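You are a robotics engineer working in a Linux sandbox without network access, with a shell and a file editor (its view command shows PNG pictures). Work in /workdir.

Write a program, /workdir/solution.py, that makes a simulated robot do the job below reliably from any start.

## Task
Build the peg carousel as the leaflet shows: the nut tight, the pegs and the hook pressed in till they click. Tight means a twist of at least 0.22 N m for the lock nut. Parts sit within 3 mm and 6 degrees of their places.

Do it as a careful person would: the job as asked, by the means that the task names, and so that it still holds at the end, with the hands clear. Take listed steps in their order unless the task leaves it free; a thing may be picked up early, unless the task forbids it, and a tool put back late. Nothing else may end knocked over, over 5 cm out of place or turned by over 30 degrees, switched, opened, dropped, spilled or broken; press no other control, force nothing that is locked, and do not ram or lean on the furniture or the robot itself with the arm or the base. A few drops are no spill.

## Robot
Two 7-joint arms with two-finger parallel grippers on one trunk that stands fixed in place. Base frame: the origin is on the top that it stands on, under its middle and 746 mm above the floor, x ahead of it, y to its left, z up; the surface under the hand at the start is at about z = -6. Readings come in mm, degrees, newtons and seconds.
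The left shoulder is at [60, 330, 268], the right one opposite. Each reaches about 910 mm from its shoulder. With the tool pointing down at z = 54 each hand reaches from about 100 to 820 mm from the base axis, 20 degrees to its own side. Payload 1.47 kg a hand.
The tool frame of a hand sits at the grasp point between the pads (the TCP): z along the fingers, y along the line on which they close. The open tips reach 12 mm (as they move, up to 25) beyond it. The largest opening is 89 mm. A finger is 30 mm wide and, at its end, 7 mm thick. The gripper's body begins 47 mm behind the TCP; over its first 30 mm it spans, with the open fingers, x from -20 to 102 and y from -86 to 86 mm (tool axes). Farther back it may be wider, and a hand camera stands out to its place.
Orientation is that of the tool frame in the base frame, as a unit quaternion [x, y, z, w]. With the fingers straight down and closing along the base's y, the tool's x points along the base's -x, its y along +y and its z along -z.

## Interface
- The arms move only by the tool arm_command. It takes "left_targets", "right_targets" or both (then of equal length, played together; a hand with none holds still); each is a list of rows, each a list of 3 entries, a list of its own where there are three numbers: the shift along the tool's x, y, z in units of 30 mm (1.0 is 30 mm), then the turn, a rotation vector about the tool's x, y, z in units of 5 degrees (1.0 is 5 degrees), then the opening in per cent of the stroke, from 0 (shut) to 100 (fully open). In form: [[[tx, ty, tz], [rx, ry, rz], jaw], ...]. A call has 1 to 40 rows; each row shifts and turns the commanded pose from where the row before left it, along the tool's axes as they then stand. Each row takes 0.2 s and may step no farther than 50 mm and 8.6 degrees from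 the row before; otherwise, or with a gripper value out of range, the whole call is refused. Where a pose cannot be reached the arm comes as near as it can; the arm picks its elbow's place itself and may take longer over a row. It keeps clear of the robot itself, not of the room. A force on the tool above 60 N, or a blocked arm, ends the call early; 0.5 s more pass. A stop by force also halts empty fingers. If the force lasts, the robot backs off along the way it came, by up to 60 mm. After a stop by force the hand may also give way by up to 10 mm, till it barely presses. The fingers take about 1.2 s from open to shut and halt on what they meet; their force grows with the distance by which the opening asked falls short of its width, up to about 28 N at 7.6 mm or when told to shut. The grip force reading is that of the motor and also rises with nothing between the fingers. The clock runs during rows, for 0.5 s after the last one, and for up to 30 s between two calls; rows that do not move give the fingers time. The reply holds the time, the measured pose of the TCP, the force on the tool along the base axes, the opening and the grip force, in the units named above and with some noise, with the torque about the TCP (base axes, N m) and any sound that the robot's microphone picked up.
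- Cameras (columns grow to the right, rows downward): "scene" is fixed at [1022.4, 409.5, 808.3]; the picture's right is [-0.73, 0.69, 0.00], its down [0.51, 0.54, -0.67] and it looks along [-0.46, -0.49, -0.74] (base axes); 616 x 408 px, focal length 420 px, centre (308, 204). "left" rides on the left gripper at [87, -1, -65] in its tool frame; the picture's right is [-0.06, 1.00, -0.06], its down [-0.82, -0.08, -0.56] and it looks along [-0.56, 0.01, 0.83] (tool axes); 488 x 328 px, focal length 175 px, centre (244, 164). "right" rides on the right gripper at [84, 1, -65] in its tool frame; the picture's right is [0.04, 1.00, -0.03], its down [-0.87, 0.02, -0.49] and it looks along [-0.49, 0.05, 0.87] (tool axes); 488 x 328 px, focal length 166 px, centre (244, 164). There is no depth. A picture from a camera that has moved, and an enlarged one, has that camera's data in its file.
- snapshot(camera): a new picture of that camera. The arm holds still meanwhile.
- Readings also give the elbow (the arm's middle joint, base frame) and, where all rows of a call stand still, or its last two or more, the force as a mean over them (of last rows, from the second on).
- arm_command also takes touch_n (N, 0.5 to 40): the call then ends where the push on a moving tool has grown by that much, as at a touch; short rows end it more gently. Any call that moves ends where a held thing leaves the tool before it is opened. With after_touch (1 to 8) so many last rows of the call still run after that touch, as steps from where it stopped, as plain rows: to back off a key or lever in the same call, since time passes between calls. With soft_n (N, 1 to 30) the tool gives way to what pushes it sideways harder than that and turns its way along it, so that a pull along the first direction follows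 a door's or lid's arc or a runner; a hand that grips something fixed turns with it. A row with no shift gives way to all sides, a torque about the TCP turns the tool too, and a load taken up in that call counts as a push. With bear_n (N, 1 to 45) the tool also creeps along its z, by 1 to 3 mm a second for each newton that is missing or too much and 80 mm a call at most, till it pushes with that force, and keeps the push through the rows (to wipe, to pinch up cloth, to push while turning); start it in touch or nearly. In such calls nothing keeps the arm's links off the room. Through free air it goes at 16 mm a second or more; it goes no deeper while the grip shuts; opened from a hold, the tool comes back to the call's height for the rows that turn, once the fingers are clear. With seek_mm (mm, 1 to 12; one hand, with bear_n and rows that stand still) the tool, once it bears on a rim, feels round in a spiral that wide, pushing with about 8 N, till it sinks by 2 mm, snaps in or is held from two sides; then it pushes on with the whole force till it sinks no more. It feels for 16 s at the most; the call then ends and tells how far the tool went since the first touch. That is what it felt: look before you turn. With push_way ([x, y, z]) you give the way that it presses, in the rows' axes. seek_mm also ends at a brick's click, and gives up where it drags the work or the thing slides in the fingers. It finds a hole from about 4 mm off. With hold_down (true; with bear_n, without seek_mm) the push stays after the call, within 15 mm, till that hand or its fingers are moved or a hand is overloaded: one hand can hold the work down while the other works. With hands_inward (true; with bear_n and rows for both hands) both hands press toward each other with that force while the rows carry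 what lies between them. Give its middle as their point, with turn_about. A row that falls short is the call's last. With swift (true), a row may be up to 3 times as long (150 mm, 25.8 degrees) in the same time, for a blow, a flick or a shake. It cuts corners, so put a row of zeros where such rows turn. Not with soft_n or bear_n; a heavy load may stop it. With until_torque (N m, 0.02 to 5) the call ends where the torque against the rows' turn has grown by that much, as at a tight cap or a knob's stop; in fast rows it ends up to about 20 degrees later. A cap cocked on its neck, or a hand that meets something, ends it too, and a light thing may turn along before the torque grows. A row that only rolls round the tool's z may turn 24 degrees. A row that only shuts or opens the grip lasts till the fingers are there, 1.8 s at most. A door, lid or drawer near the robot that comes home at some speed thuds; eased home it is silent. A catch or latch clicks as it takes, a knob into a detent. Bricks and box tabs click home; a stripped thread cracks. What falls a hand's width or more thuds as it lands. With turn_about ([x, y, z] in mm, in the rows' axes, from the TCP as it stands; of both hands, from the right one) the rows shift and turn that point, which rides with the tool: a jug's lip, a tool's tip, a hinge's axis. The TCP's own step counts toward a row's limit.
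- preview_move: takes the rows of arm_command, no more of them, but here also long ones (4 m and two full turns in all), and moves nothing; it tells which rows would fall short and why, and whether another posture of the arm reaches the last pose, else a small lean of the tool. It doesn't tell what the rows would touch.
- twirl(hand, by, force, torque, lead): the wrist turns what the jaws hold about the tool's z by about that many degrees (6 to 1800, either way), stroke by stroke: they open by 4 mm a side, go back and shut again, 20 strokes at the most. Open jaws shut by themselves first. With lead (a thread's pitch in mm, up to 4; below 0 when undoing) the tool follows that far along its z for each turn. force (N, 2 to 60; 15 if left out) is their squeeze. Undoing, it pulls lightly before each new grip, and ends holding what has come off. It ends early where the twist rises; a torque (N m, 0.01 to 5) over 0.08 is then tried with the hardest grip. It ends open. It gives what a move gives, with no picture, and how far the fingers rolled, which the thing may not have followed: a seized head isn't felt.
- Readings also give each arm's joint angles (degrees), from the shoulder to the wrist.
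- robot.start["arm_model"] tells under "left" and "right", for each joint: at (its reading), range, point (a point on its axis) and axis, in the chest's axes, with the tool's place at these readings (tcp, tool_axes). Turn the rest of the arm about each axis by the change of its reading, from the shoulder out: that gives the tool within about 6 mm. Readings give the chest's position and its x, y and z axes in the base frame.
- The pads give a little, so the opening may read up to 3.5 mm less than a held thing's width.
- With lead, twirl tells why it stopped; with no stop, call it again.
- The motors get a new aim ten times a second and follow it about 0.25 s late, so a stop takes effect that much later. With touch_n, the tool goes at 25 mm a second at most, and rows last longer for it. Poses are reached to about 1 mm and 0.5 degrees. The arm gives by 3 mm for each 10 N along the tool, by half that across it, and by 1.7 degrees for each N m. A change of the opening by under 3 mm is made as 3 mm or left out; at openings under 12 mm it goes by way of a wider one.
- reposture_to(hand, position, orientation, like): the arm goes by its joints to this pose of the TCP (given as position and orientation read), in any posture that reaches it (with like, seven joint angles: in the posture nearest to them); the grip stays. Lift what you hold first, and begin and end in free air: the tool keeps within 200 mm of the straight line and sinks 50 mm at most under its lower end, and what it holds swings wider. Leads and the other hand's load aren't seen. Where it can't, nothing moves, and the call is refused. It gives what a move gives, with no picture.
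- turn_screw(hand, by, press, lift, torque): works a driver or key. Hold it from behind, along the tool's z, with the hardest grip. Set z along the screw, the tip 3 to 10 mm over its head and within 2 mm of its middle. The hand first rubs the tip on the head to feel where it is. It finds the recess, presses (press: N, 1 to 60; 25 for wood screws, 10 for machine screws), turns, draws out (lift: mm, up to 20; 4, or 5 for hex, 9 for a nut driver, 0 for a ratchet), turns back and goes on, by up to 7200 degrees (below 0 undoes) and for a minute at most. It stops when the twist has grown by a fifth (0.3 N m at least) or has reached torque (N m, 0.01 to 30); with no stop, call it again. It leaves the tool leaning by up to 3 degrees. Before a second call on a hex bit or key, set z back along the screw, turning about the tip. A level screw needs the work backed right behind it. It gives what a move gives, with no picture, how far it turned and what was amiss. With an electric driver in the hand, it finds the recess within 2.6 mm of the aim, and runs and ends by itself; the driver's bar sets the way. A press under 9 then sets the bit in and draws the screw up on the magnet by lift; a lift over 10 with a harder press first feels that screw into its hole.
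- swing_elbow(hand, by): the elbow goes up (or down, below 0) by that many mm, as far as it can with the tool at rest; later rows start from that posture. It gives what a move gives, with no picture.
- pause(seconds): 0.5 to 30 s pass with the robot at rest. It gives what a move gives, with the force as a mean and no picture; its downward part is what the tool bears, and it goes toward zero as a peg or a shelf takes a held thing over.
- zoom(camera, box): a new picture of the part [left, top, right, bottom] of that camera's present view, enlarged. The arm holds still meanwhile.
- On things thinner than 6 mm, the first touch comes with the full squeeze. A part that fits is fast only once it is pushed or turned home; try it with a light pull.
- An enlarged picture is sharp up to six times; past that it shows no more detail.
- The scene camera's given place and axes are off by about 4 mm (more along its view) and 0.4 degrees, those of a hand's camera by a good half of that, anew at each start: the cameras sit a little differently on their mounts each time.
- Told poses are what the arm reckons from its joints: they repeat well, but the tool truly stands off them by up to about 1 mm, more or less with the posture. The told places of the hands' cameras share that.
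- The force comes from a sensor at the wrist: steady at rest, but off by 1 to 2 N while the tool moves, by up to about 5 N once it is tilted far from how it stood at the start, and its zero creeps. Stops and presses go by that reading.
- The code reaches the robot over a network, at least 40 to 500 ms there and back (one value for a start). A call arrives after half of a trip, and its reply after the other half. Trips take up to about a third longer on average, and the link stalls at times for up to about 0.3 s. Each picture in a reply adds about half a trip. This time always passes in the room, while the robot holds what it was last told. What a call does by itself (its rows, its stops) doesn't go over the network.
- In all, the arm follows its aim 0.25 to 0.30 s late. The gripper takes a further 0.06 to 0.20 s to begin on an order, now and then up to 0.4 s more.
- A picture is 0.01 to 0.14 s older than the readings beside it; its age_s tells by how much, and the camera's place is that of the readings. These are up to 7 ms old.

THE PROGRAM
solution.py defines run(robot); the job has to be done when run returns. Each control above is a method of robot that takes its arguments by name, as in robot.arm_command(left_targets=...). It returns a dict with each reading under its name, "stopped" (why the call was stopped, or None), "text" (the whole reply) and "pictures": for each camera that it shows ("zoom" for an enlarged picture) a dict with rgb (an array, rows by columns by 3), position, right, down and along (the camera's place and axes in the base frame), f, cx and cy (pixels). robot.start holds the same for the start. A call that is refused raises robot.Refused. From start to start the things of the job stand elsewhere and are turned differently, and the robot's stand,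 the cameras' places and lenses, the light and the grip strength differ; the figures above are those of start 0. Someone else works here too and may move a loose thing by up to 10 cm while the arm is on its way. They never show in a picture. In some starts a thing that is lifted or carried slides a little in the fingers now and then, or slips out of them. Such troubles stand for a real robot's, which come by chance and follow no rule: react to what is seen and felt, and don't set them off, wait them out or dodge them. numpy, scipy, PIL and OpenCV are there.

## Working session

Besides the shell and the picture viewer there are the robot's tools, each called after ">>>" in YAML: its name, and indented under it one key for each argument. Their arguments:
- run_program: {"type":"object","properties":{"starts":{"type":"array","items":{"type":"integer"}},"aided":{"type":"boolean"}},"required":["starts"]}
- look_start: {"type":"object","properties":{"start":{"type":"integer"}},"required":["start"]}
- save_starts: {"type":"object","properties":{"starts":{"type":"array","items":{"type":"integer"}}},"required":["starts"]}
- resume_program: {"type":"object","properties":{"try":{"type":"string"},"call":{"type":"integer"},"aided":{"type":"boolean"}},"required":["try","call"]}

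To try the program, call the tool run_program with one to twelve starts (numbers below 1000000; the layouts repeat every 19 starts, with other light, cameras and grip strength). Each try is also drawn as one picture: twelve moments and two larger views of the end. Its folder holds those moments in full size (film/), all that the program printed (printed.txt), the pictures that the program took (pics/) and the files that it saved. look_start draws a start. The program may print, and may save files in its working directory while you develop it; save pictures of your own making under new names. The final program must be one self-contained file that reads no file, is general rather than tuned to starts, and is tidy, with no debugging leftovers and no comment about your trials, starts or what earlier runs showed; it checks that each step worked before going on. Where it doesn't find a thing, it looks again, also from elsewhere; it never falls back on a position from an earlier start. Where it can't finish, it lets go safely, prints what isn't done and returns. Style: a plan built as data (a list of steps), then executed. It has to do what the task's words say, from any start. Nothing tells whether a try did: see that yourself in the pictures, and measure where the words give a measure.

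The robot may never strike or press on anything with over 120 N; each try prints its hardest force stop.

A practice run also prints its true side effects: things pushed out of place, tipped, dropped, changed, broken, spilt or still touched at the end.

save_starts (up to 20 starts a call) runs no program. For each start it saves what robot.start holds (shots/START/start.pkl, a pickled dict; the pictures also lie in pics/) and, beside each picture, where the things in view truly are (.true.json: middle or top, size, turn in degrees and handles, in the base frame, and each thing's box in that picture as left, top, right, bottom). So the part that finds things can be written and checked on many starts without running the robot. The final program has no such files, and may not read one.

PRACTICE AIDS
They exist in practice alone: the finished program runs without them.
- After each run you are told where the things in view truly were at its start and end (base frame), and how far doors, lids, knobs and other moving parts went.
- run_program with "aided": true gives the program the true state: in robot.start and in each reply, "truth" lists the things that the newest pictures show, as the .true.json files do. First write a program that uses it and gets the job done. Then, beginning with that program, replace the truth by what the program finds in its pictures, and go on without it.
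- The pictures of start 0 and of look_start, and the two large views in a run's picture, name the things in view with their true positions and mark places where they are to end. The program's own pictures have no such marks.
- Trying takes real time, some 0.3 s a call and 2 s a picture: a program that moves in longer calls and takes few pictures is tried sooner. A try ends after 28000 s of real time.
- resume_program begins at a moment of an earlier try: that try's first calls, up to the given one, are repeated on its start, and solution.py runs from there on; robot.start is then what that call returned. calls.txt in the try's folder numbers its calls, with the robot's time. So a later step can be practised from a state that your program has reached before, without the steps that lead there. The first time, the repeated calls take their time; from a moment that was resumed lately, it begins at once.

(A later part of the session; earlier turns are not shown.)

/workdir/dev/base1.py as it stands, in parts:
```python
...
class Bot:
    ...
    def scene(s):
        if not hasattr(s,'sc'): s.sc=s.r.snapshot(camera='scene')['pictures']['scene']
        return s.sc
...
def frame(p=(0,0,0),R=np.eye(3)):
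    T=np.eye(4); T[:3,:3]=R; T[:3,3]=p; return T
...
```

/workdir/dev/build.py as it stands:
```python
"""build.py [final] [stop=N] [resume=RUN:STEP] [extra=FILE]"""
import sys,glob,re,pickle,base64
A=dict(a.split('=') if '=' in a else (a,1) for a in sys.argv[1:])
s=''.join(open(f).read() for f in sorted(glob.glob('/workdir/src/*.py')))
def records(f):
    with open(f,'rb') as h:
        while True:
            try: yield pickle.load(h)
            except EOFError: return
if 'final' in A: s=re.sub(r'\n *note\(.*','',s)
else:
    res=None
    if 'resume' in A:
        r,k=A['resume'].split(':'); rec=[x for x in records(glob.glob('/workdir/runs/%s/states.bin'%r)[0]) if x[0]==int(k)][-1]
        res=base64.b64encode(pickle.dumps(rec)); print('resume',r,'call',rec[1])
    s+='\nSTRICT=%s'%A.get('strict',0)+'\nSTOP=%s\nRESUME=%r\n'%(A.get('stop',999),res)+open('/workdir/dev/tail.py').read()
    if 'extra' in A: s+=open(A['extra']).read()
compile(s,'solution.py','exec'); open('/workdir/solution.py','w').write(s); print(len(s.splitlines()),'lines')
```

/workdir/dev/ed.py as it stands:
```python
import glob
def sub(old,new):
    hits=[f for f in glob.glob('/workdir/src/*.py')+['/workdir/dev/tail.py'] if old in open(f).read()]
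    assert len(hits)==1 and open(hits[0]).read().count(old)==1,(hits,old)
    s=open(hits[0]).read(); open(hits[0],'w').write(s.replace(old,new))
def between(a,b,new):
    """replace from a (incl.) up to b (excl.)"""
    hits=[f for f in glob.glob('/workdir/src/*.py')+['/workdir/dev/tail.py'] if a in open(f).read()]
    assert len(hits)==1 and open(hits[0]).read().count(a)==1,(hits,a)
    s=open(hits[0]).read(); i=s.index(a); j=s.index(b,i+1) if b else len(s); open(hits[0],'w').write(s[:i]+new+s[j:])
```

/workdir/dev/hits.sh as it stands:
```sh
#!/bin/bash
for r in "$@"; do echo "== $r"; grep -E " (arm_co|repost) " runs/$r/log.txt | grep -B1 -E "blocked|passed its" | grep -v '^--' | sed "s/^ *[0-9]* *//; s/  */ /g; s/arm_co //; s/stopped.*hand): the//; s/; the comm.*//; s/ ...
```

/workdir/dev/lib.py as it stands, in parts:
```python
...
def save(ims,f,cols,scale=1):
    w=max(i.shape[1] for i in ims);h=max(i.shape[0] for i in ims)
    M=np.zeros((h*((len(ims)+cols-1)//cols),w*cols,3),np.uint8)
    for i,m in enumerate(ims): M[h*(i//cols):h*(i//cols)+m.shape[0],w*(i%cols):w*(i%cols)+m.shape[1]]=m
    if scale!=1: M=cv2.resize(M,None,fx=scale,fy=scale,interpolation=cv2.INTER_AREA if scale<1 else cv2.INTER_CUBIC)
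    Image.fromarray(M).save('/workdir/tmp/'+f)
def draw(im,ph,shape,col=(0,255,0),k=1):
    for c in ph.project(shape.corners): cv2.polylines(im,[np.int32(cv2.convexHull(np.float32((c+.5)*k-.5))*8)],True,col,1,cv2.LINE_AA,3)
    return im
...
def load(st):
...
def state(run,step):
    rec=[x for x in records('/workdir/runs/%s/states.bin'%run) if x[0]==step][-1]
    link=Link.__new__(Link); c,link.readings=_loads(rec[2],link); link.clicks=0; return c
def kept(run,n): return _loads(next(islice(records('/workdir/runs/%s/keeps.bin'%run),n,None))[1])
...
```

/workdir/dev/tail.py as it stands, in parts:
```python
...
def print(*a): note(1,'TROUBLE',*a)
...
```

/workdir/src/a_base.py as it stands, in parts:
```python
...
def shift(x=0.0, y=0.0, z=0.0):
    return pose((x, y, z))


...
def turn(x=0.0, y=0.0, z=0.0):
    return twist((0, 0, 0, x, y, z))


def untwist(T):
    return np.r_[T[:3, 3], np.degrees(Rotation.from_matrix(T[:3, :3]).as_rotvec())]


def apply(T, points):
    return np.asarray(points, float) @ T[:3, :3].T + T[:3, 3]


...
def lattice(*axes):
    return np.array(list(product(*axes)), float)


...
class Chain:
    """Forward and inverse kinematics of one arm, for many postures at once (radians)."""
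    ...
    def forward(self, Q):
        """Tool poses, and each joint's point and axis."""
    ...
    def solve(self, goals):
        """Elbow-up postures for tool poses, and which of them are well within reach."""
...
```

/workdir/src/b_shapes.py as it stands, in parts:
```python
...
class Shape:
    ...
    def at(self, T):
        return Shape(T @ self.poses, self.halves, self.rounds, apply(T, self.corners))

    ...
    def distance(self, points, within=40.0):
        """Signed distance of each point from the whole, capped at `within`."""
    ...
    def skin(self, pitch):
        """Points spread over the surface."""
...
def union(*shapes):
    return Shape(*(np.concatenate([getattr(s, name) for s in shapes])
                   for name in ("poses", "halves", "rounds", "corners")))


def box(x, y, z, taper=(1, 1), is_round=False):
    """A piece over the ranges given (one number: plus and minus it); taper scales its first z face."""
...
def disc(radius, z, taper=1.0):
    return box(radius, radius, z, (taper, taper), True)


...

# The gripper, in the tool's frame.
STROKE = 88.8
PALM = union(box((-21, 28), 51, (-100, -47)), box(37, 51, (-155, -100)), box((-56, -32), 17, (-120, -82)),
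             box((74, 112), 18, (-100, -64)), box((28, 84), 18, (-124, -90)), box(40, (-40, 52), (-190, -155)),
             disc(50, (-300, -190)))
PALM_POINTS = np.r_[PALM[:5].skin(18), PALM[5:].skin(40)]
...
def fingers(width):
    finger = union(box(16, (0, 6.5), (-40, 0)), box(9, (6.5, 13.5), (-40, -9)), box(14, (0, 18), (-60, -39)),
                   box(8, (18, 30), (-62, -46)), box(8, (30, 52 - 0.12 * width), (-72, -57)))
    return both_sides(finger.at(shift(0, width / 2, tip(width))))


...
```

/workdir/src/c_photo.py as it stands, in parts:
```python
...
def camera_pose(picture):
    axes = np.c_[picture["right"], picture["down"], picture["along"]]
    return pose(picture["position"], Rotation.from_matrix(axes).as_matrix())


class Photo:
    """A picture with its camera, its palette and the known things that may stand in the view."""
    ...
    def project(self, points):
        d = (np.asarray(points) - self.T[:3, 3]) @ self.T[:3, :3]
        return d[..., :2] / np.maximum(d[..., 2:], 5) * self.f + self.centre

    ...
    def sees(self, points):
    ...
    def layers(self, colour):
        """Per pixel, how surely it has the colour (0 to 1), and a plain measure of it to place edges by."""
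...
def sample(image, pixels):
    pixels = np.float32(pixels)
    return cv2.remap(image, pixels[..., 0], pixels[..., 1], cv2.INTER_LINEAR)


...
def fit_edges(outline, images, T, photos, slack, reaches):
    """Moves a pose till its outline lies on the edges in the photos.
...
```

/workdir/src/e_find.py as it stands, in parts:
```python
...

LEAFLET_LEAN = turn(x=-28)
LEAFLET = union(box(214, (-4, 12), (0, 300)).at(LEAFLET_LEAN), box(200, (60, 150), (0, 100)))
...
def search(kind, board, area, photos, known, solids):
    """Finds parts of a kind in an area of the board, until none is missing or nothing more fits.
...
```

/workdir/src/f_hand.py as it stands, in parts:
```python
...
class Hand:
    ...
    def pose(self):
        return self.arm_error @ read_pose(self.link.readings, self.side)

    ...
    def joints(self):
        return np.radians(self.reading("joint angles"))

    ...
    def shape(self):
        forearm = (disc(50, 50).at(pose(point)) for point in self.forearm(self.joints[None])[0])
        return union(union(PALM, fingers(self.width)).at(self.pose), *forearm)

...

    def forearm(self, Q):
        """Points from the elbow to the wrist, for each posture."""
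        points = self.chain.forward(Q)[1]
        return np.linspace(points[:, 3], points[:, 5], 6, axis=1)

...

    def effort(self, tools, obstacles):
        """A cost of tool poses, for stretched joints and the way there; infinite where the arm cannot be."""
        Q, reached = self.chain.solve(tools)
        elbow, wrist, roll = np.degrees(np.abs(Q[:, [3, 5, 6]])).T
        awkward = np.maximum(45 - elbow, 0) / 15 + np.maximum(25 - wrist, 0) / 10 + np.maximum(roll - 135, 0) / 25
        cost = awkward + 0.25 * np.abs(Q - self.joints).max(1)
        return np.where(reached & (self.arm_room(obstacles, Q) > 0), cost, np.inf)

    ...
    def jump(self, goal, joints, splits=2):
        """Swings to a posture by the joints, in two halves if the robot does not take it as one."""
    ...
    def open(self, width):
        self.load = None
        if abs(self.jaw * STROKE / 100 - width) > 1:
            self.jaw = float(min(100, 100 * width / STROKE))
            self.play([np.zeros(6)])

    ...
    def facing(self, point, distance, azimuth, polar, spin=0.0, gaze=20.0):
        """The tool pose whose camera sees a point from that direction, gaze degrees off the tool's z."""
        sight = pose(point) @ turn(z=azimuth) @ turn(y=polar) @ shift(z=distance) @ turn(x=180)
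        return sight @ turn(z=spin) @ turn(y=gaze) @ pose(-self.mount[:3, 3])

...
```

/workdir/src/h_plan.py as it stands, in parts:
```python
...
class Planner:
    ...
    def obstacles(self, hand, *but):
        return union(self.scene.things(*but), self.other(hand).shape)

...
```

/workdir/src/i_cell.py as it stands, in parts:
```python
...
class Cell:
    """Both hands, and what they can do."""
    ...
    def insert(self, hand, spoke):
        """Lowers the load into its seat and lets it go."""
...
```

View /workdir/tmp/a.png

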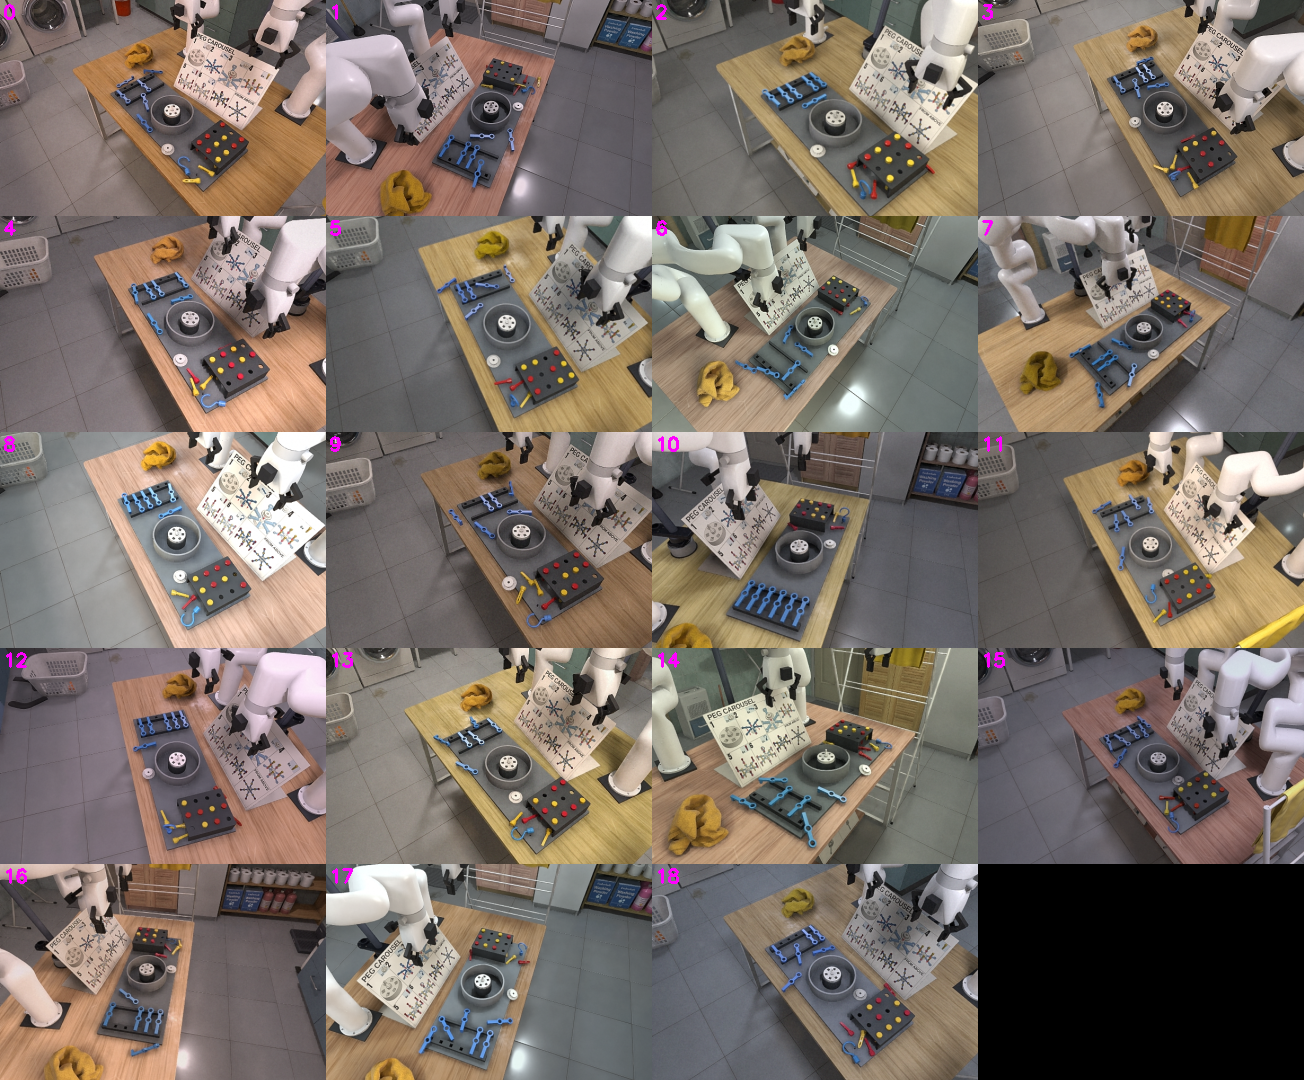

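```bash
cd /workdir; export OMP_NUM_THREADS=1 OPENBLAS_NUM_THREADS=1; cat > tmp/ev.py <<'E'
import sys,re; sys.path.insert(0,'dev')
from lib import *
EV=[]
for f in sorted(glob.glob('runs/01[57]_*/log.txt')):
    run=f.split('/')[1]; c=None; prev={}
    for l in open(f):
        m=re.search(r'(\d+) +repost (.) .*J (\[.*?\])(.*)',l)
        if not m: continue
        if c is None:
            try: c=state(run,3)
            except Exception: c=state(run,2)
        h=c.hands[m[2]=='r']; J=np.radians(eval(m[3])); what=re.search(r'(upper arm|forearm|wrist|blocked;|limit)',m[4])
        EV.append((run,int(m[1]),c,h,J,prev.get(m[2],J),what and what[1])); prev[m[2]]=J
if __name__=='__main__':
  seen=set()
  for run,n,c,h,J,J0,what in EV:
    k=(run,tuple(np.round(J*4)))
    if what and k not in seen:
        seen.add(k); T,P,_=h.chain.forward(J[None]); B=inv(c.scene.board); f=c.scene.furniture
        print(run[2:],n,h.side[0],what,np.degrees(J0[:2]).round(),np.degrees(J[:2]).round(),'sh',apply(B,P[0,1]).round(),'el',apply(B,P[0,3]).round(),'wr',apply(B,P[0,5]).round(),f and f[0].distance(P[0,3],300).round())
  print(h.chain.points,h.chain.axes,np.degrees(h.chain.zero))
E
python tmp/ev.py | sed 's/\.\([] ]\)/\1/g; s/  */ /g'
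```

```text
5_start11 2 r upper arm [-29 29] [-29 29] sh [-268 398 197] el [-319 217 427] wr [-411 -116 487] 278.0
5_start11 4 l upper arm [ 5 13] [27 27] sh [376 545 197] el [328 372 434] wr [222 51 336] 265.0
5_start11 56 r upper arm [ 50 -12] [-69 7] sh [-268 398 197] el [-344 354 481] wr [-599 222 279] 300.0
5_start11 61 r upper arm [-69 7] [-18 56] sh [-268 398 197] el [-290 127 317] wr [-314 -213 400] 237.0
5_start11 66 r upper arm [-18 56] [ -9 -19] sh [-268 398 197] el [-269 444 491] wr [-239 125 346] 300.0
7_start10 822 l upper arm [-4 36] [-1 70] sh [214 500 198] el [269 212 250] wr [ 325 -134 237] 143.0
7_start10 988 l wrist [15 17] [-34 58] sh [214 500 198] el [407 303 309] wr [647 47 290] 215.0
7_start10 993 l forearm [-34 58] [32 -1] sh [214 500 198] el [194 457 492] wr [ 49 148 412] 300.0
7_start10 1069 l limit [14 17] [-30 54] sh [214 500 198] el [386 295 328] wr [600 18 303] 211.0
7_start10 1168 l wrist [-34 58] [-47 -7] sh [214 500 198] el [229 493 496] wr [457 360 264] 300.0
7_start10 1466 l wrist [-30 53] [-3 13] sh [214 500 198] el [239 386 472] wr [294 63 345] 282.0
7_start12 38 l wrist [-35 0] [18 -6] sh [292 494 201] el [284 473 498] wr [201 136 447] None
7_start12 51 l wrist [-28 0] [22 -6] sh [292 494 201] el [286 473 498] wr [203 136 441] None
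7_start12 77 l wrist [-10 -1] [21 -6] sh [292 494 201] el [285 473 498] wr [203 136 441] None
7_start13 30 l forearm [ 15 -28] [ 49 -62] sh [324 352 202] el [523 475 386] wr [212 315 359] 300.0
7_start13 35 l forearm [ 49 -62] [-9 34] sh [324 352 202] el [317 145 416] wr [ 305 -206 396] 300.0
7_start13 40 l blocked; [-9 34] [-75 -14] sh [324 352 202] el [307 363 499] wr [576 246 307] 300.0
7_start13 41 l upper arm [-75 -14] [ 15 -27] sh [324 352 202] el [359 431 487] wr [192 124 455] 300.0
7_start13 51 l forearm [ 48 -62] [-9 34] sh [324 352 202] el [317 145 416] wr [ 305 -205 390] 300.0
7_start15 1031 l blocked; [-8 38] [-74 -22] sh [367 353 200] el [316 387 492] wr [579 242 310] 300.0
7_start3 24 l forearm [-7 13] [ 16 -40] sh [433 383 203] el [493 519 461] wr [351 198 453] 300.0
7_start3 29 l forearm [ 16 -40] [ 55 -24] sh [433 383 203] el [495 420 492] wr [192 290 370] 300.0
7_start3 681 r upper arm [-15 16] [-26 68] sh [-220 474 203] el [-376 228 264] wr [-556 -74 276] 206.0
7_start4 25 l forearm [-3 10] [ 41 -47] sh [431 386 205] el [561 508 443] wr [294 280 423] 300.0
7_start4 30 l forearm [ 41 -47] [ 7 22] sh [431 386 205] el [394 232 457] wr [ 312 -108 425] 300.0
7_start4 234 l forearm [ 42 -47] [ 8 22] sh [431 386 205] el [391 232 457] wr [ 304 -106 425] 300.0
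7_start4 403 r upper arm [-7 44] [-6 62] sh [-225 461 205] el [-282 183 296] wr [-338 -158 234] 160.0
7_start9 246 l upper arm [-13 13] [ 6 58] sh [326 433 204] el [283 160 315] wr [ 189 -125 133] 202.0
7_start9 255 r upper arm [-12 41] [-10 13] sh [-334 442 204] el [-357 327 477] wr [-428 -16 488] 300.0
7_start9 275 l upper arm [12 24] [-4 60] sh [326 433 204] el [339 153 305] wr [ 348 -197 279] 215.0
7_start9 277 l upper arm [-4 60] [11 63] sh [326 433 204] el [268 154 290] wr [ 196 -190 301] 192.0
7_start9 278 l upper arm [11 63] [29 44] sh [326 433 204] el [207 223 378] wr [ 39 -80 322] 208.0
7_start9 282 l upper arm [ 1 47] [14 64] sh [326 433 204] el [254 156 285] wr [ 166 -184 296] 187.0
7_start9 375 l upper arm [16 21] [21 59] sh [326 433 204] el [224 174 310] wr [ 96 -153 290] 186.0
7_start9 377 l upper arm [21 59] [ 7 37] sh [326 433 204] el [296 216 406] wr [ 252 -108 279] 238.0
7_start9 429 r upper arm [-11 13] [57 27] sh [-334 442 204] el [-185 341 441] wr [ 92 141 361] 247.0
7_start9 900 r upper arm [24 57] [38 20] sh [-334 442 204] el [-243 323 461] wr [-40 54 363] 277.0
[[ 60.37 -329.87 268.1 ]
 [ 60.37 -329.87 268.1 ]
 [ 27.3 -404.89 549.4 ]
 [ 72.19 -380.36 561.3 ]
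 [ 371.8 -197.91 544.3 ]
 [ 371.8 -197.91 544.3 ]
 [ 435.08 -155.98 447.3 ]] [[ 0 0 1 ]
 [-0.91 0.4 0 ]
 [-0.11 -0.26 0.96]
 [-0.51 0.85 0.17]
 [ 0.8 0.53 -0.26]
 [-0.55 0.83 0 ]
 [-0 -0 -1 ]] [ 66.16 -16.24 -36.43 118.75 -9.91 74.68 -146.77]
```

```bash
cd /workdir; export OMP_NUM_THREADS=1 OPENBLAS_NUM_THREADS=1; cat > tmp/arm.py <<'E'

def run(robot):
    cell=Cell(robot); out=[]
    L,R=cell.hands
    def shot(h):
        p=robot.snapshot(camera=h)['pictures'][h]; out.append((h,p,dict((k,v) for k,v in cell.link.readings.items() if k!='pictures')))
    def go(h,J):
        J=np.radians(J); h.jump(h.chain.forward(J[None])[0][0],J)
    def aim(h,pt,dist,az,pol,gaze=25):
        T=h.facing(pt,dist,az,pol,0,gaze); Q,ok=h.chain.solve(T); builtins.print(ok); h.jump(h.chain.forward(Q)[0][0],Q[0])
    go(L,[0,0,0,95,0,80,0])
    aim(R,(220,330,430),480,-90,90); shot('right')
    aim(R,(120,330,400),520,-40,80); shot('right')
    go(L,[50,-20,0,70,0,90,0]); shot('right')
    go(L,[0,0,0,95,0,80,0]); go(R,[0,0,0,95,0,80,0])
    aim(L,(220,-330,430),480,90,90); shot('left')
    aim(L,(120,-330,400),520,40,80); shot('left')
    go(R,[40,-20,0,70,0,90,0]); shot('left')
    pickle.dump((out,robot.start),open('arm.pkl','wb'))
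E
python - <<'E'
import sys; sys.path.insert(0,'dev')
from lib import *
c=state('017_start2',3)
for h in c.hands:
  for J in ([0,0,0,95,0,80,0],[50,-20,0,70,0,90,0],[40,-20,0,70,0,90,0]):
    T,P,A=h.chain.forward(np.radians([J])); print(h.side,T[0,:3,3],T[0,:3,2],P[0,5],A[0,1],A[0,3],A[0,5])
print(c.hands[1].facing((120,330,400),520,-40,80,0,25))
E
```

```text
left [557.93 330.1  368.97] [ 0.09  0.   -1.  ] [460.5  330.11 608.36] [-0.  1.  0.] [-0.  1.  0.] [-0.  1. -0.]
left [303.57  39.87 700.61] [ 0.41 -0.49 -0.77] [163.99 206.18 840.83] [0.77 0.64 0.  ] [0.77 0.64 0.  ] [ 0.77  0.64 -0.  ]
left [350.26  86.57 700.61] [ 0.49 -0.41 -0.77] [183.92 226.11 840.83] [0.64 0.77 0.  ] [0.64 0.77 0.  ] [ 0.64  0.77 -0.  ]
right [ 558.13 -329.93  369.04] [ 0.09  0.   -1.  ] [ 460.73 -329.85  608.44] [-0.  1.  0.] [-0.  1.  0.] [-0.  1. -0.]
right [303.76 -39.9  700.59] [ 0.41  0.49 -0.77] [ 164.19 -206.19  840.84] [-0.77  0.64  0.  ] [-0.77  0.64  0.  ] [-0.77  0.64  0.  ]
right [350.43 -86.58 700.59] [ 0.49  0.41 -0.77] [ 184.1  -226.1   840.84] [-0.64  0.77  0.  ] [-0.64  0.77  0.  ] [-0.64  0.77  0.  ]
[[  0.44  -0.64  -0.63 426.8 ]
 [ -0.37  -0.77   0.53  72.16]
 [ -0.82   0.    -0.57 527.09]
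 [  0.     0.     0.     1.  ]]
```

```bash
cd /workdir; cat > tmp/arm.py <<'E'

def run(robot):
    cell=Cell(robot); out=[]
    L,R=cell.hands
    def shot(h):
        p=robot.snapshot(camera=h)['pictures'][h]; out.append((h,p,dict((k,v) for k,v in cell.link.readings.items() if k!='pictures')))
    def go(h,J):
        J=np.radians(J); h.jump(h.chain.forward(J[None])[0][0],J)
    def aim(h,pt,dist,az,pol,gaze=25):
        T=h.facing(pt,dist,az,pol,0,gaze); Q,ok=h.chain.solve(T); h.jump(h.chain.forward(Q)[0][0],Q[0])
    for a,b,s in ((L,R,1),(R,L,-1)):
      try:
        go(a,[0,0,0,95,0,80,0]); go(b,[0,0,0,95,0,80,0])
        aim(b,(250,330*s,450),450,-80*s,90); shot(b.side)
        go(a,[60,-60,0,50,0,60,0]); shot(b.side)
        go(a,[-10,10,0,95,0,80,0])
        go(a,[0,0,0,30,90,60,0]);go(a,[70,-10,0,30,0,60,0]); shot(b.side); go(a,[0,0,0,30,0,60,0]); go(b,[0,0,0,95,0,80,0])
      except Trouble as e: builtins.print(str(e)[:100])
    pickle.dump((out,robot.start),open('arm.pkl','wb'))
E
python dev/build.py extra=tmp/arm.py
```

```text
1873 lines
```

>>> run_program:
  starts: [2]
  aided: true

```text
start 2: the program ran to its end; ended at 52 s after 24 calls; force stops 0; side effects: none; picture: runs/018_start2/film.png
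truly, at the start (base frame, mm): carousel arm middle [563.0, -134.0, 25.0], turned -98.0 degrees; carousel arm middle [516.0, -100.0, 25.0], turned 77.0 degrees; carousel arm middle [475.0, -91.0, 25.0], turned 77.0 degrees; carousel arm middle [457.0, 9.0, 16.0], turned -20.0 degrees; carousel arm middle [393.0, -72.0, 25.0], turned 77.0 degrees; carousel arm middle [352.0, -63.0, 25.0], turned 77.0 degrees; hanging peg middle [552.0, 398.0, 50.0], turned 172.0 degrees; hanging peg middle [518.0, 455.0, 50.0], turned -153.0 degrees; hanging peg middle [452.0, 372.0, 50.0], turned 109.0 degrees; hanging peg middle [542.0, 351.0, 50.0], turned -13.0 degrees; hanging peg middle [608.0, 435.0, 50.0], turned 1.0 degrees; hanging peg middle [644.0, 336.0, 19.0], turned -134.0 degrees; hanging peg middle [449.0, 493.0, 18.0], turned 77.0 degrees; hanging peg middle [587.0, 341.0, 50.0], turned -106.0 degrees; hanging peg middle [635.0, 406.0, 19.0], turned -151.0 degrees; hanging peg middle [592.0, 309.0, 19.0], turned 163.0 degrees
truly, at the end (base frame, mm): carousel arm middle [563.0, -134.0, 25.0], turned -98.0 degrees; carousel arm middle [516.0, -100.0, 25.0], turned 77.0 degrees; carousel arm middle [475.0, -91.0, 25.0], turned 77.0 degrees; carousel arm middle [457.0, 9.0, 16.0], turned -20.0 degrees; carousel arm middle [393.0, -72.0, 25.0], turned 77.0 degrees; carousel arm middle [352.0, -63.0, 25.0], turned 77.0 degrees; hanging peg middle [552.0, 398.0, 50.0], turned 172.0 degrees; hanging peg middle [518.0, 455.0, 50.0], turned -153.0 degrees; hanging peg middle [452.0, 372.0, 50.0], turned 109.0 degrees; hanging peg middle [542.0, 351.0, 50.0], turned -13.0 degrees; hanging peg middle [608.0, 435.0, 50.0], turned 1.0 degrees; hanging peg middle [644.0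, 336.0, 19.0], turned -134.0 degrees; hanging peg middle [449.0, 493.0, 18.0], turned 77.0 degrees; hanging peg middle [587.0, 341.0, 50.0], turned -106.0 degrees; hanging peg middle [635.0, 406.0, 19.0], turned -151.0 degrees; hanging peg middle [592.0, 309.0, 19.0], turned 163.0 degrees
```

```bash
cd /workdir; export OMP_NUM_THREADS=1 OPENBLAS_NUM_THREADS=1; cat > tmp/t.py <<'E'
import sys; sys.path.insert(0,'dev')
from lib import *
out,start=pickle.load(open('runs/018_start2/arm.pkl','rb')); ims=[]
for h,p,r in out:
    o='left' if h=='right' else 'right'; ch=Chain(start,o); T,P,A=ch.forward(np.radians([r[o+'_joint angles']])); P,A=P[0],A[0]
    ph=Photo(p['rgb'],p['f'],(p['cx'],p['cy']),camera_pose(p)); k=1.7; im=cv2.resize(p['rgb'],None,fx=k,fy=k,interpolation=cv2.INTER_CUBIC)
    u=lambda x: np.int32((ph.project(x)+.5)*k)
    cv2.polylines(im,[u(P[1:])],False,(0,255,0),1)
    for j in (1,3,5):
        for d in (-100,-50,0,50,100,150): cv2.circle(im,u(P[j]+d*A[j]),2,(255,0,0) if d>0 else (0,0,255),-1)
    ims.append(im[:,200:630])
save(ims,'a.png',3)
E
python tmp/t.py
```

```text
(no output)
```

View /workdir/tmp/a.png

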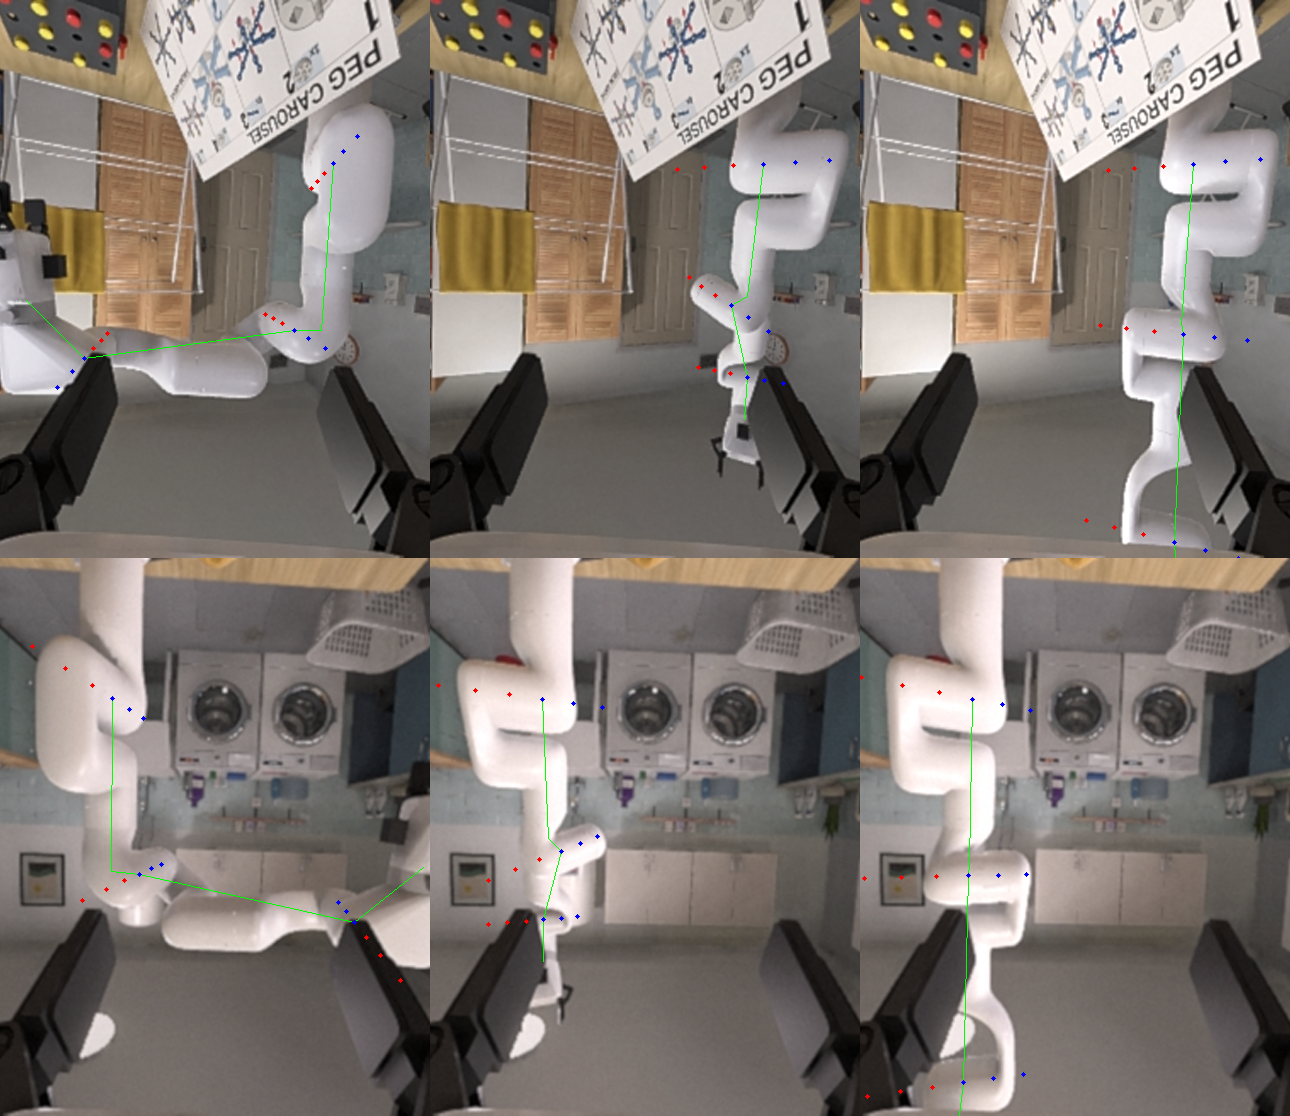

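```bash
cd /workdir; export OMP_NUM_THREADS=1 OPENBLAS_NUM_THREADS=1; cat > tmp/e.py <<'E'
import sys; sys.path.insert(0,'dev')
from ed import *
between("    def forearm(self, Q):","    def effort(self",'''    def limbs(self, Q):
        """The middles of the balls that fill the arm, for each posture."""
        _, points, axes = self.chain.forward(Q)
        joint, along, far, across, out = LIMBS.T
        return points[:, joint] + far[:, None] * axes[:, along] + self.sign * out[:, None] * axes[:, across]

    def arm_room(self, obstacles, Q):
        return obstacles.distance(self.limbs(Q), LIMB + 30).min(1) - LIMB

''')
sub('''        forearm = (disc(50, 50).at(pose(point)) for point in self.forearm(self.joints[None])[0])
        return union(union(PALM, fingers(self.width)).at(self.pose), *forearm)''','''        limbs = (disc(45, 40).at(pose(point)) for point in self.limbs(self.joints[None])[0])
        return union(union(PALM, fingers(self.width)).at(self.pose), *limbs)''')
sub('''# The gripper, in the tool's frame.''','''# The arm, as balls of radius LIMB: from a joint, so far along one joint's axis and so far outward along another's.
LIMB = 50
LIMBS = np.array([(1, 2, far, 1, out) for far, out in ((0, -82), (45, -82), (92, -80), (100, -35), (130, 0), (190, 0), (260, -10))]
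                 + [(3, 3, 0, 3, out) for out in (-15, 55)]
                 + [(5, 4, far, 3, out) for far, out in ((-265, 55), (-265, 0), (-200, 0), (-140, 0))]
                 + [(5, 4, far, 5, out) for far, out in ((-70, 35), (0, 35), (0, -10))] + [(6, 6, -115, 6, 0)])

# The gripper, in the tool's frame.''')
E
python tmp/e.py; cat > tmp/t.py <<'E'
import sys; sys.path.insert(0,'tmp')
from ev import *
print([h.chain.axes[6]@h.chain.tool[:3,2] for h in EV[0][2].hands])
R={}
for run,n,c,h,J,J0,what in EV:
    Q=np.linspace(J0,J,10) if what else J[None]; L=h.limbs(Q); f=c.scene.furniture; T=h.chain.forward(Q)[0]
    d=f[0].distance(L,150)-50 if f else np.full((1,1),99)
    X=max(apply(inv(c.scene.board),L)[...,0].max()+50,max(apply(inv(c.scene.board)@t,PALM_POINTS)[:,0].max() for t in T))
    R.setdefault(run,[]).append((what,round(d.min()),int(d.min(0).argmin()),round(X),n))
for run,r in R.items():
    print(run[2:],'free: leaf',sorted((x[1],x[2]) for x in r if not x[0])[:2],'X',max(x[3] for x in r if not x[0]),'| hit',sorted({(x[1],x[2]) if x[0]=='upper arm' else (x[3],) for x in r if x[0]}))
E
python tmp/t.py | tr -d ' '
```

```text
[np.float64(-0.9999992750006387),np.float64(0.9999997767971742)]
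5_start0free:leaf[(54,15),(67,15)]X600|hit[]
5_start1free:leaf[(29,13),(34,2)]X641|hit[]
5_start11free:leaf[(-8,0),(-7,0)]X710|hit[(-25,0),(-3,1),(5,0),(100,0)]
5_start14free:leaf[(5,10),(14,6)]X792|hit[]
5_start17free:leaf[(-19,0),(20,0)]X595|hit[]
5_start6free:leaf[(26,0),(27,0)]X606|hit[]
7_start10free:leaf[(-38,6),(-35,6)]X810|hit[(83,0),(845,),(890,),(904,),(908,),(910,)]
7_start12free:leaf[(99,0),(99,0)]X851|hit[(841,),(844,),(847,),(851,)]
7_start13free:leaf[(-35,5),(-4,2)]X786|hit[(0,1),(597,),(598,),(843,)]
7_start15free:leaf[(-58,6),(-2,2)]X800|hit[(845,)]
7_start16free:leaf[(-49,6),(-48,6)]X721|hit[]
7_start2free:leaf[(-51,6),(-51,6)]X748|hit[]
7_start3free:leaf[(34,1),(43,0)]X642|hit[(9,2),(594,),(599,)]
7_start4free:leaf[(11,0),(27,0)]X630|hit[(19,2),(646,),(648,)]
7_start5free:leaf[(-33,6),(27,0)]X720|hit[]
7_start7free:leaf[(-1,1),(9,0)]X785|hit[]
7_start8free:leaf[(18,6),(21,6)]X650|hit[]
7_start9free:leaf[(-19,6),(4,6)]X642|hit[(33,0),(34,0),(45,0),(53,0),(61,0),(62,2),(67,0),(70,1),(73,0),(74,0)]
```

```bash
cd /workdir; export OMP_NUM_THREADS=1 OPENBLAS_NUM_THREADS=1; python - <<'E'
import sys; sys.path.insert(0,'dev')
from ed import *
sub("points[:, joint] + far[:, None] * axes[:, along] + self.sign * out[:, None] * axes[:, across]","points[:, joint] + self.sign * (out[:, None] * axes[:, across] - far[:, None] * axes[:, along])")
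E
python tmp/t.py | tr -d ' '; cat > tmp/lf.py <<'E'
import sys; sys.path.insert(0,'dev')
from lib import *
ims=[]
for run in sys.argv[1:]:
    c=state(run,3); T=c.scene.furniture[0].poses[0]@inv(LEAFLET.poses[0]); print(run,untwist(inv(c.scene.board)@T))
    phs=kept(run,0)[1]+kept(run,1)[1]; sheet=box(210,(0,3),(0,297)).at(T@LEAFLET_LEAN)
    for ph in sorted(phs,key=lambda p:-p.sees(sheet.skin(30)).mean())[:3]: ims.append(cv2.resize(draw(ph.rgb.copy(),ph,sheet,(255,0,0)),None,fx=.44,fy=.44,interpolation=cv2.INTER_AREA))
save(ims,'a.png',3)
E
python tmp/lf.py 017_start9 017_start10
```

```text
[np.float64(-0.9999992750006387),np.float64(0.9999997767971742)]
5_start0free:leaf[(54,15),(67,15)]X527|hit[]
5_start1free:leaf[(34,2),(39,15)]X533|hit[]
5_start11free:leaf[(-8,0),(-7,0)]X635|hit[(-25,0),(-3,1),(5,0),(100,0)]
5_start14free:leaf[(18,0),(18,0)]X677|hit[]
5_start17free:leaf[(-19,0),(20,0)]X521|hit[]
5_start6free:leaf[(26,0),(27,0)]X530|hit[]
7_start10free:leaf[(27,2),(30,0)]X676|hit[(13,4),(699,),(731,),(740,),(741,),(744,),(745,)]
7_start12free:leaf[(99,0),(99,0)]X708|hit[(700,),(702,),(706,),(707,),(708,)]
7_start13free:leaf[(2,0),(2,0)]X673|hit[(2,0),(597,),(598,),(718,)]
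7_start15free:leaf[(17,0),(17,0)]X684|hit[(721,)]
7_start16free:leaf[(6,2),(6,2)]X670|hit[]
7_start2free:leaf[(14,0),(14,0)]X621|hit[]
7_start3free:leaf[(34,1),(43,0)]X617|hit[(9,2),(594,),(599,)]
7_start4free:leaf[(11,0),(27,0)]X563|hit[(19,2),(646,),(648,)]
7_start5free:leaf[(20,2),(27,0)]X643|hit[]
7_start7free:leaf[(0,0),(9,0)]X668|hit[]
7_start8free:leaf[(34,4),(36,4)]X562|hit[]
7_start9free:leaf[(15,1),(17,1)]X562|hit[(12,2),(14,3),(15,3),(19,1),(22,2),(25,3),(62,2),(70,1),(74,0)]
017_start9 [ 44.74 184.15 -72.     0.     0.    -0.41]
017_start10 [ 25.63 186.38 -72.    -0.     0.     4.07]
```

View /workdir/tmp/a.png

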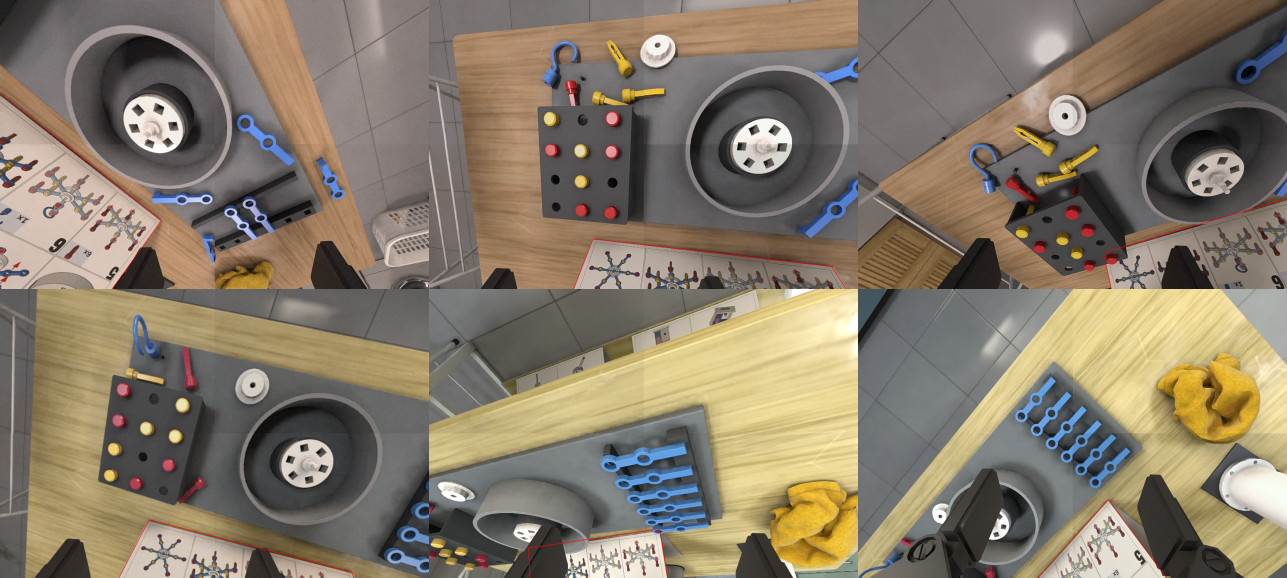

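```bash
cd /workdir; export OMP_NUM_THREADS=1 OPENBLAS_NUM_THREADS=1
grep -h "forearm leant" runs/017_start{3,4}/log.txt | sed 's/.*J //' | cut -c1-100; cat > tmp/lf.py <<'E'
import sys; sys.path.insert(0,'dev')
from lib import *
ims=[]
for st in (0,1,2,3,4,5,6,7,8,9,10,11,13,14,15,16,17):
    run=[r for r in ('017_start%d'%st,'015_start%d'%st) if os.path.exists('runs/'+r)][0]
    c=state(run,3); T=c.scene.furniture[0].poses[0]@inv(LEAFLET.poses[0])
    P=pickle.load(open('shots/%d/start.pkl'%st,'rb'))['pictures']; p=P['scene']; ph=Photo(p['rgb'],p['f'],(p['cx'],p['cy']),camera_pose(p))
    sheet=box(210,(0,3),(0,297)).at(T@LEAFLET_LEAN)
    if st in (0,2,7,9,11,14,17,6):
        u=ph.project(sheet.poses[0,:3,3]); ims.append(cv2.getRectSubPix(draw(ph.rgb.copy(),ph,sheet,(255,0,0)),(320,280),tuple(u)))
save(ims,'a.png',4)
E
python tmp/lf.py
```

```text
[16, -40, 0, 144, 8, 59, 14]  {'the left forearm leant on something, up to 12 N': ''}
[55, -24, 5, 147, -53, 50, 54]  {'the left forearm leant on something, up to 7 N': ''}
[41, -47, 3, 153, -18, 57, 52]  {'the left forearm leant on something, up to 14 N': ''}
[7, 22, 0, 86, 6, 79, 36]  {'the left forearm leant on something, up to 10 N': ''}
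[42, -47, 3, 153, -18, 57, 52]  {'the left forearm leant on something, up to 15 N': ''}
[8, 22, 0, 86, 6, 79, 36]  {'the left forearm leant on something, up to 5 N': ''}
```

View /workdir/tmp/a.png

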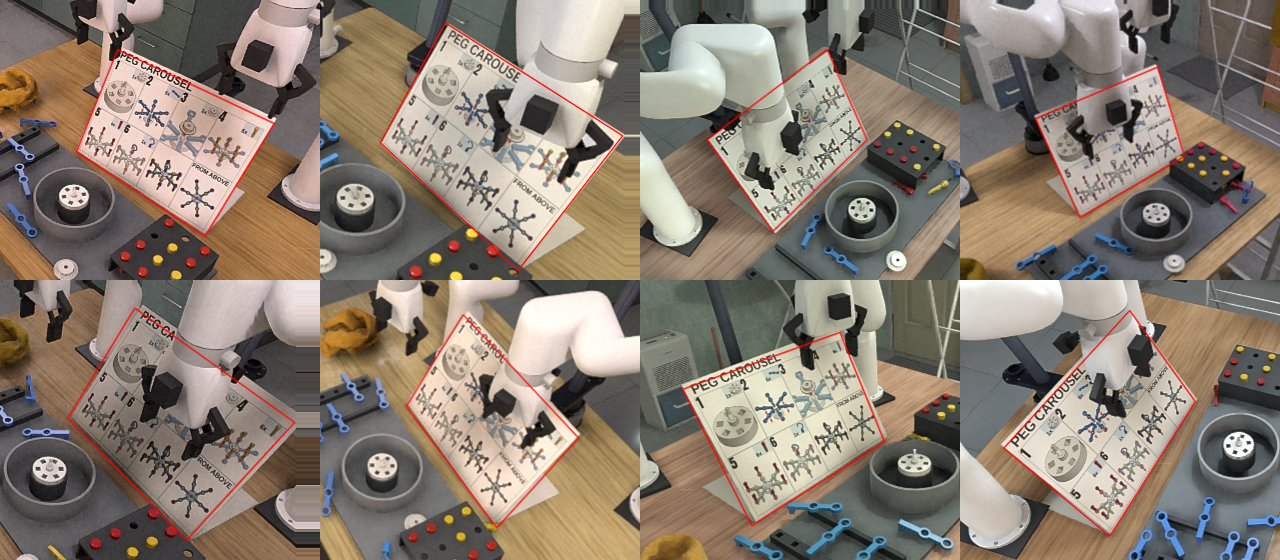

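```bash
cd /workdir; export OMP_NUM_THREADS=1 OPENBLAS_NUM_THREADS=1; cat > tmp/lf.py <<'E'
import sys; sys.path.insert(0,'dev')
from lib import *
for st in (0,2,3,4,7,9,11,13,14,15):
    run=[r for r in ('017_start%d'%st,'015_start%d'%st) if os.path.exists('runs/'+r)][0]
    c=state(run,3); T=c.scene.furniture[0].poses[0]@inv(LEAFLET.poses[0])
    P=[pickle.load(open('shots/%d/start.pkl'%st,'rb'))['pictures']['scene']]
    if st==2: P=[pickle.load(open('runs/018_start2/arm.pkl','rb'))[0][0][1]]
    phs=kept(run,0)[1]+kept(run,1)[1]; ims=[p.layers('white') for p in phs]
    for p in P:
        ph=Photo(p['rgb'],p['f'],(p['cx'],p['cy']),camera_pose(p)); w=np.percentile(sample(ph.rgb,[ph.project(apply(T@LEAFLET_LEAN,lattice(range(-180,180,20),[0],range(20,200,20))))])[0],70,0); ph.white=np.float32(w); phs.append(ph); ims.append(ph.layers('white'))
    T2,met=fit_edges(partial(silhouette,box(210,(0,3),(0,297)).at(LEAFLET_LEAN),8),ims,T,phs,(5,5,5,3,.01,2),(14,12,9,6,4,3))
    print(st,untwist(inv(T)@T2),met.mean(),apply(inv(T)@T2@LEAFLET_LEAN,(0,0,297))-apply(LEAFLET_LEAN,(0,0,297)))
E
python tmp/lf.py
```

```text
0 [-0.81 -1.03  6.1  -1.22 -0.    0.01] 0.7458294599912374 [-0.83  4.52  3.07]
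2 [ 0.47 -1.    5.39 -2.1  -0.    0.18] 0.7455953272439112 [0.   8.52 0.11]
3 [-1.08 -2.25  6.35 -2.2  -0.   -0.04] 0.7814185670865518 [-0.99  7.71  0.8 ]
4 [ 1.38 -1.47  6.14 -2.51  0.   -0.03] 0.6601368098680509 [ 1.47  9.87 -0.21]
7 [ 0.88 -2.56  8.33 -1.98  0.   -0.12] 0.5876618993890457 [1.18 6.42 3.35]
9 [ 0.15 -1.39  4.76 -5.17  0.    0.02] 0.583856905762637 [ 0.09 21.68 -8.87]
11 [ 0.75 -1.01  5.67 -1.31 -0.    0.13] 0.5346640021071347 [0.43 4.96 2.41]
13 [ 2.15 -1.23  3.18 -2.13  0.01 -0.09] 0.4890135676507515 [ 2.42  8.44 -2.19]
14 [ 1.14 -1.45  4.88 -0.29  0.    0.15] 0.5965080618924763 [ 0.77 -0.13  4.17]
15 [ 1.21 -0.8   5.35 -2.49 -0.    0.11] 0.6537176051175467 [ 0.94 10.45 -0.95]
```

```bash
cd /workdir; export OMP_NUM_THREADS=1 OPENBLAS_NUM_THREADS=1; sed -i 's/^LEAFLET_LEAN = turn(x=-28)/LEAFLET_LEAN = shift(z=6) @ turn(x=-30)/' src/e_find.py; cat > tmp/t.py <<'E'
import sys; sys.path.insert(0,'tmp')
from ev import *
im=np.full((560,1260,3),255,np.uint8)
for pas in (0,1):
  for run,n,c,h,J,J0,what in EV:
    f=c.scene.furniture
    if not f or (what=='upper arm')!=pas: continue
    T=f[0].poses[0]@inv(box(214,(-4,12),(0,300)).at(turn(x=-28)).poses[0])
    edge=apply(T@shift(y=-1.3)@LEAFLET_LEAN,lattice(range(-210,211,3),[0],[297]))
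    _,P,A=h.chain.forward(J[None]); P,A=P[0],A[0]; U=-h.sign*A[2]; O=h.sign*A[1]; F=np.cross(A[1],U)
    q=(edge-P[1])@np.array([U,O,F]).T; d=norm(edge[:,None]-h.limbs(J[None])[0,:6],axis=2).min(1); k=d.argmin()
    if d[k]<100:
      for i,(a,b) in enumerate(((0,1),(0,2),(1,2))):
        u=np.int32(q[k,[a,b]]*1.4+(130+420*i+130*(i==2),280)); cv2.circle(im,u,2+pas,(255,0,0) if pas else (0,160,0),-1)
        if pas: cv2.putText(im,run[9:],u+3,0,.35,(0,0,255))
for i in range(3):
    o=np.array((130+420*i+130*(i==2),280))
    for x,y in product(range(-150,201,50),range(-150,151,50)):
        if -100<x+100*(i==2)<201: cv2.drawMarker(im,np.int32(o+1.4*np.array((x,y))),(0,0,0),0,4+12*(x==y==0))
save([im],'a.png',1)
E
python tmp/t.py
```

```text
(no output)
```

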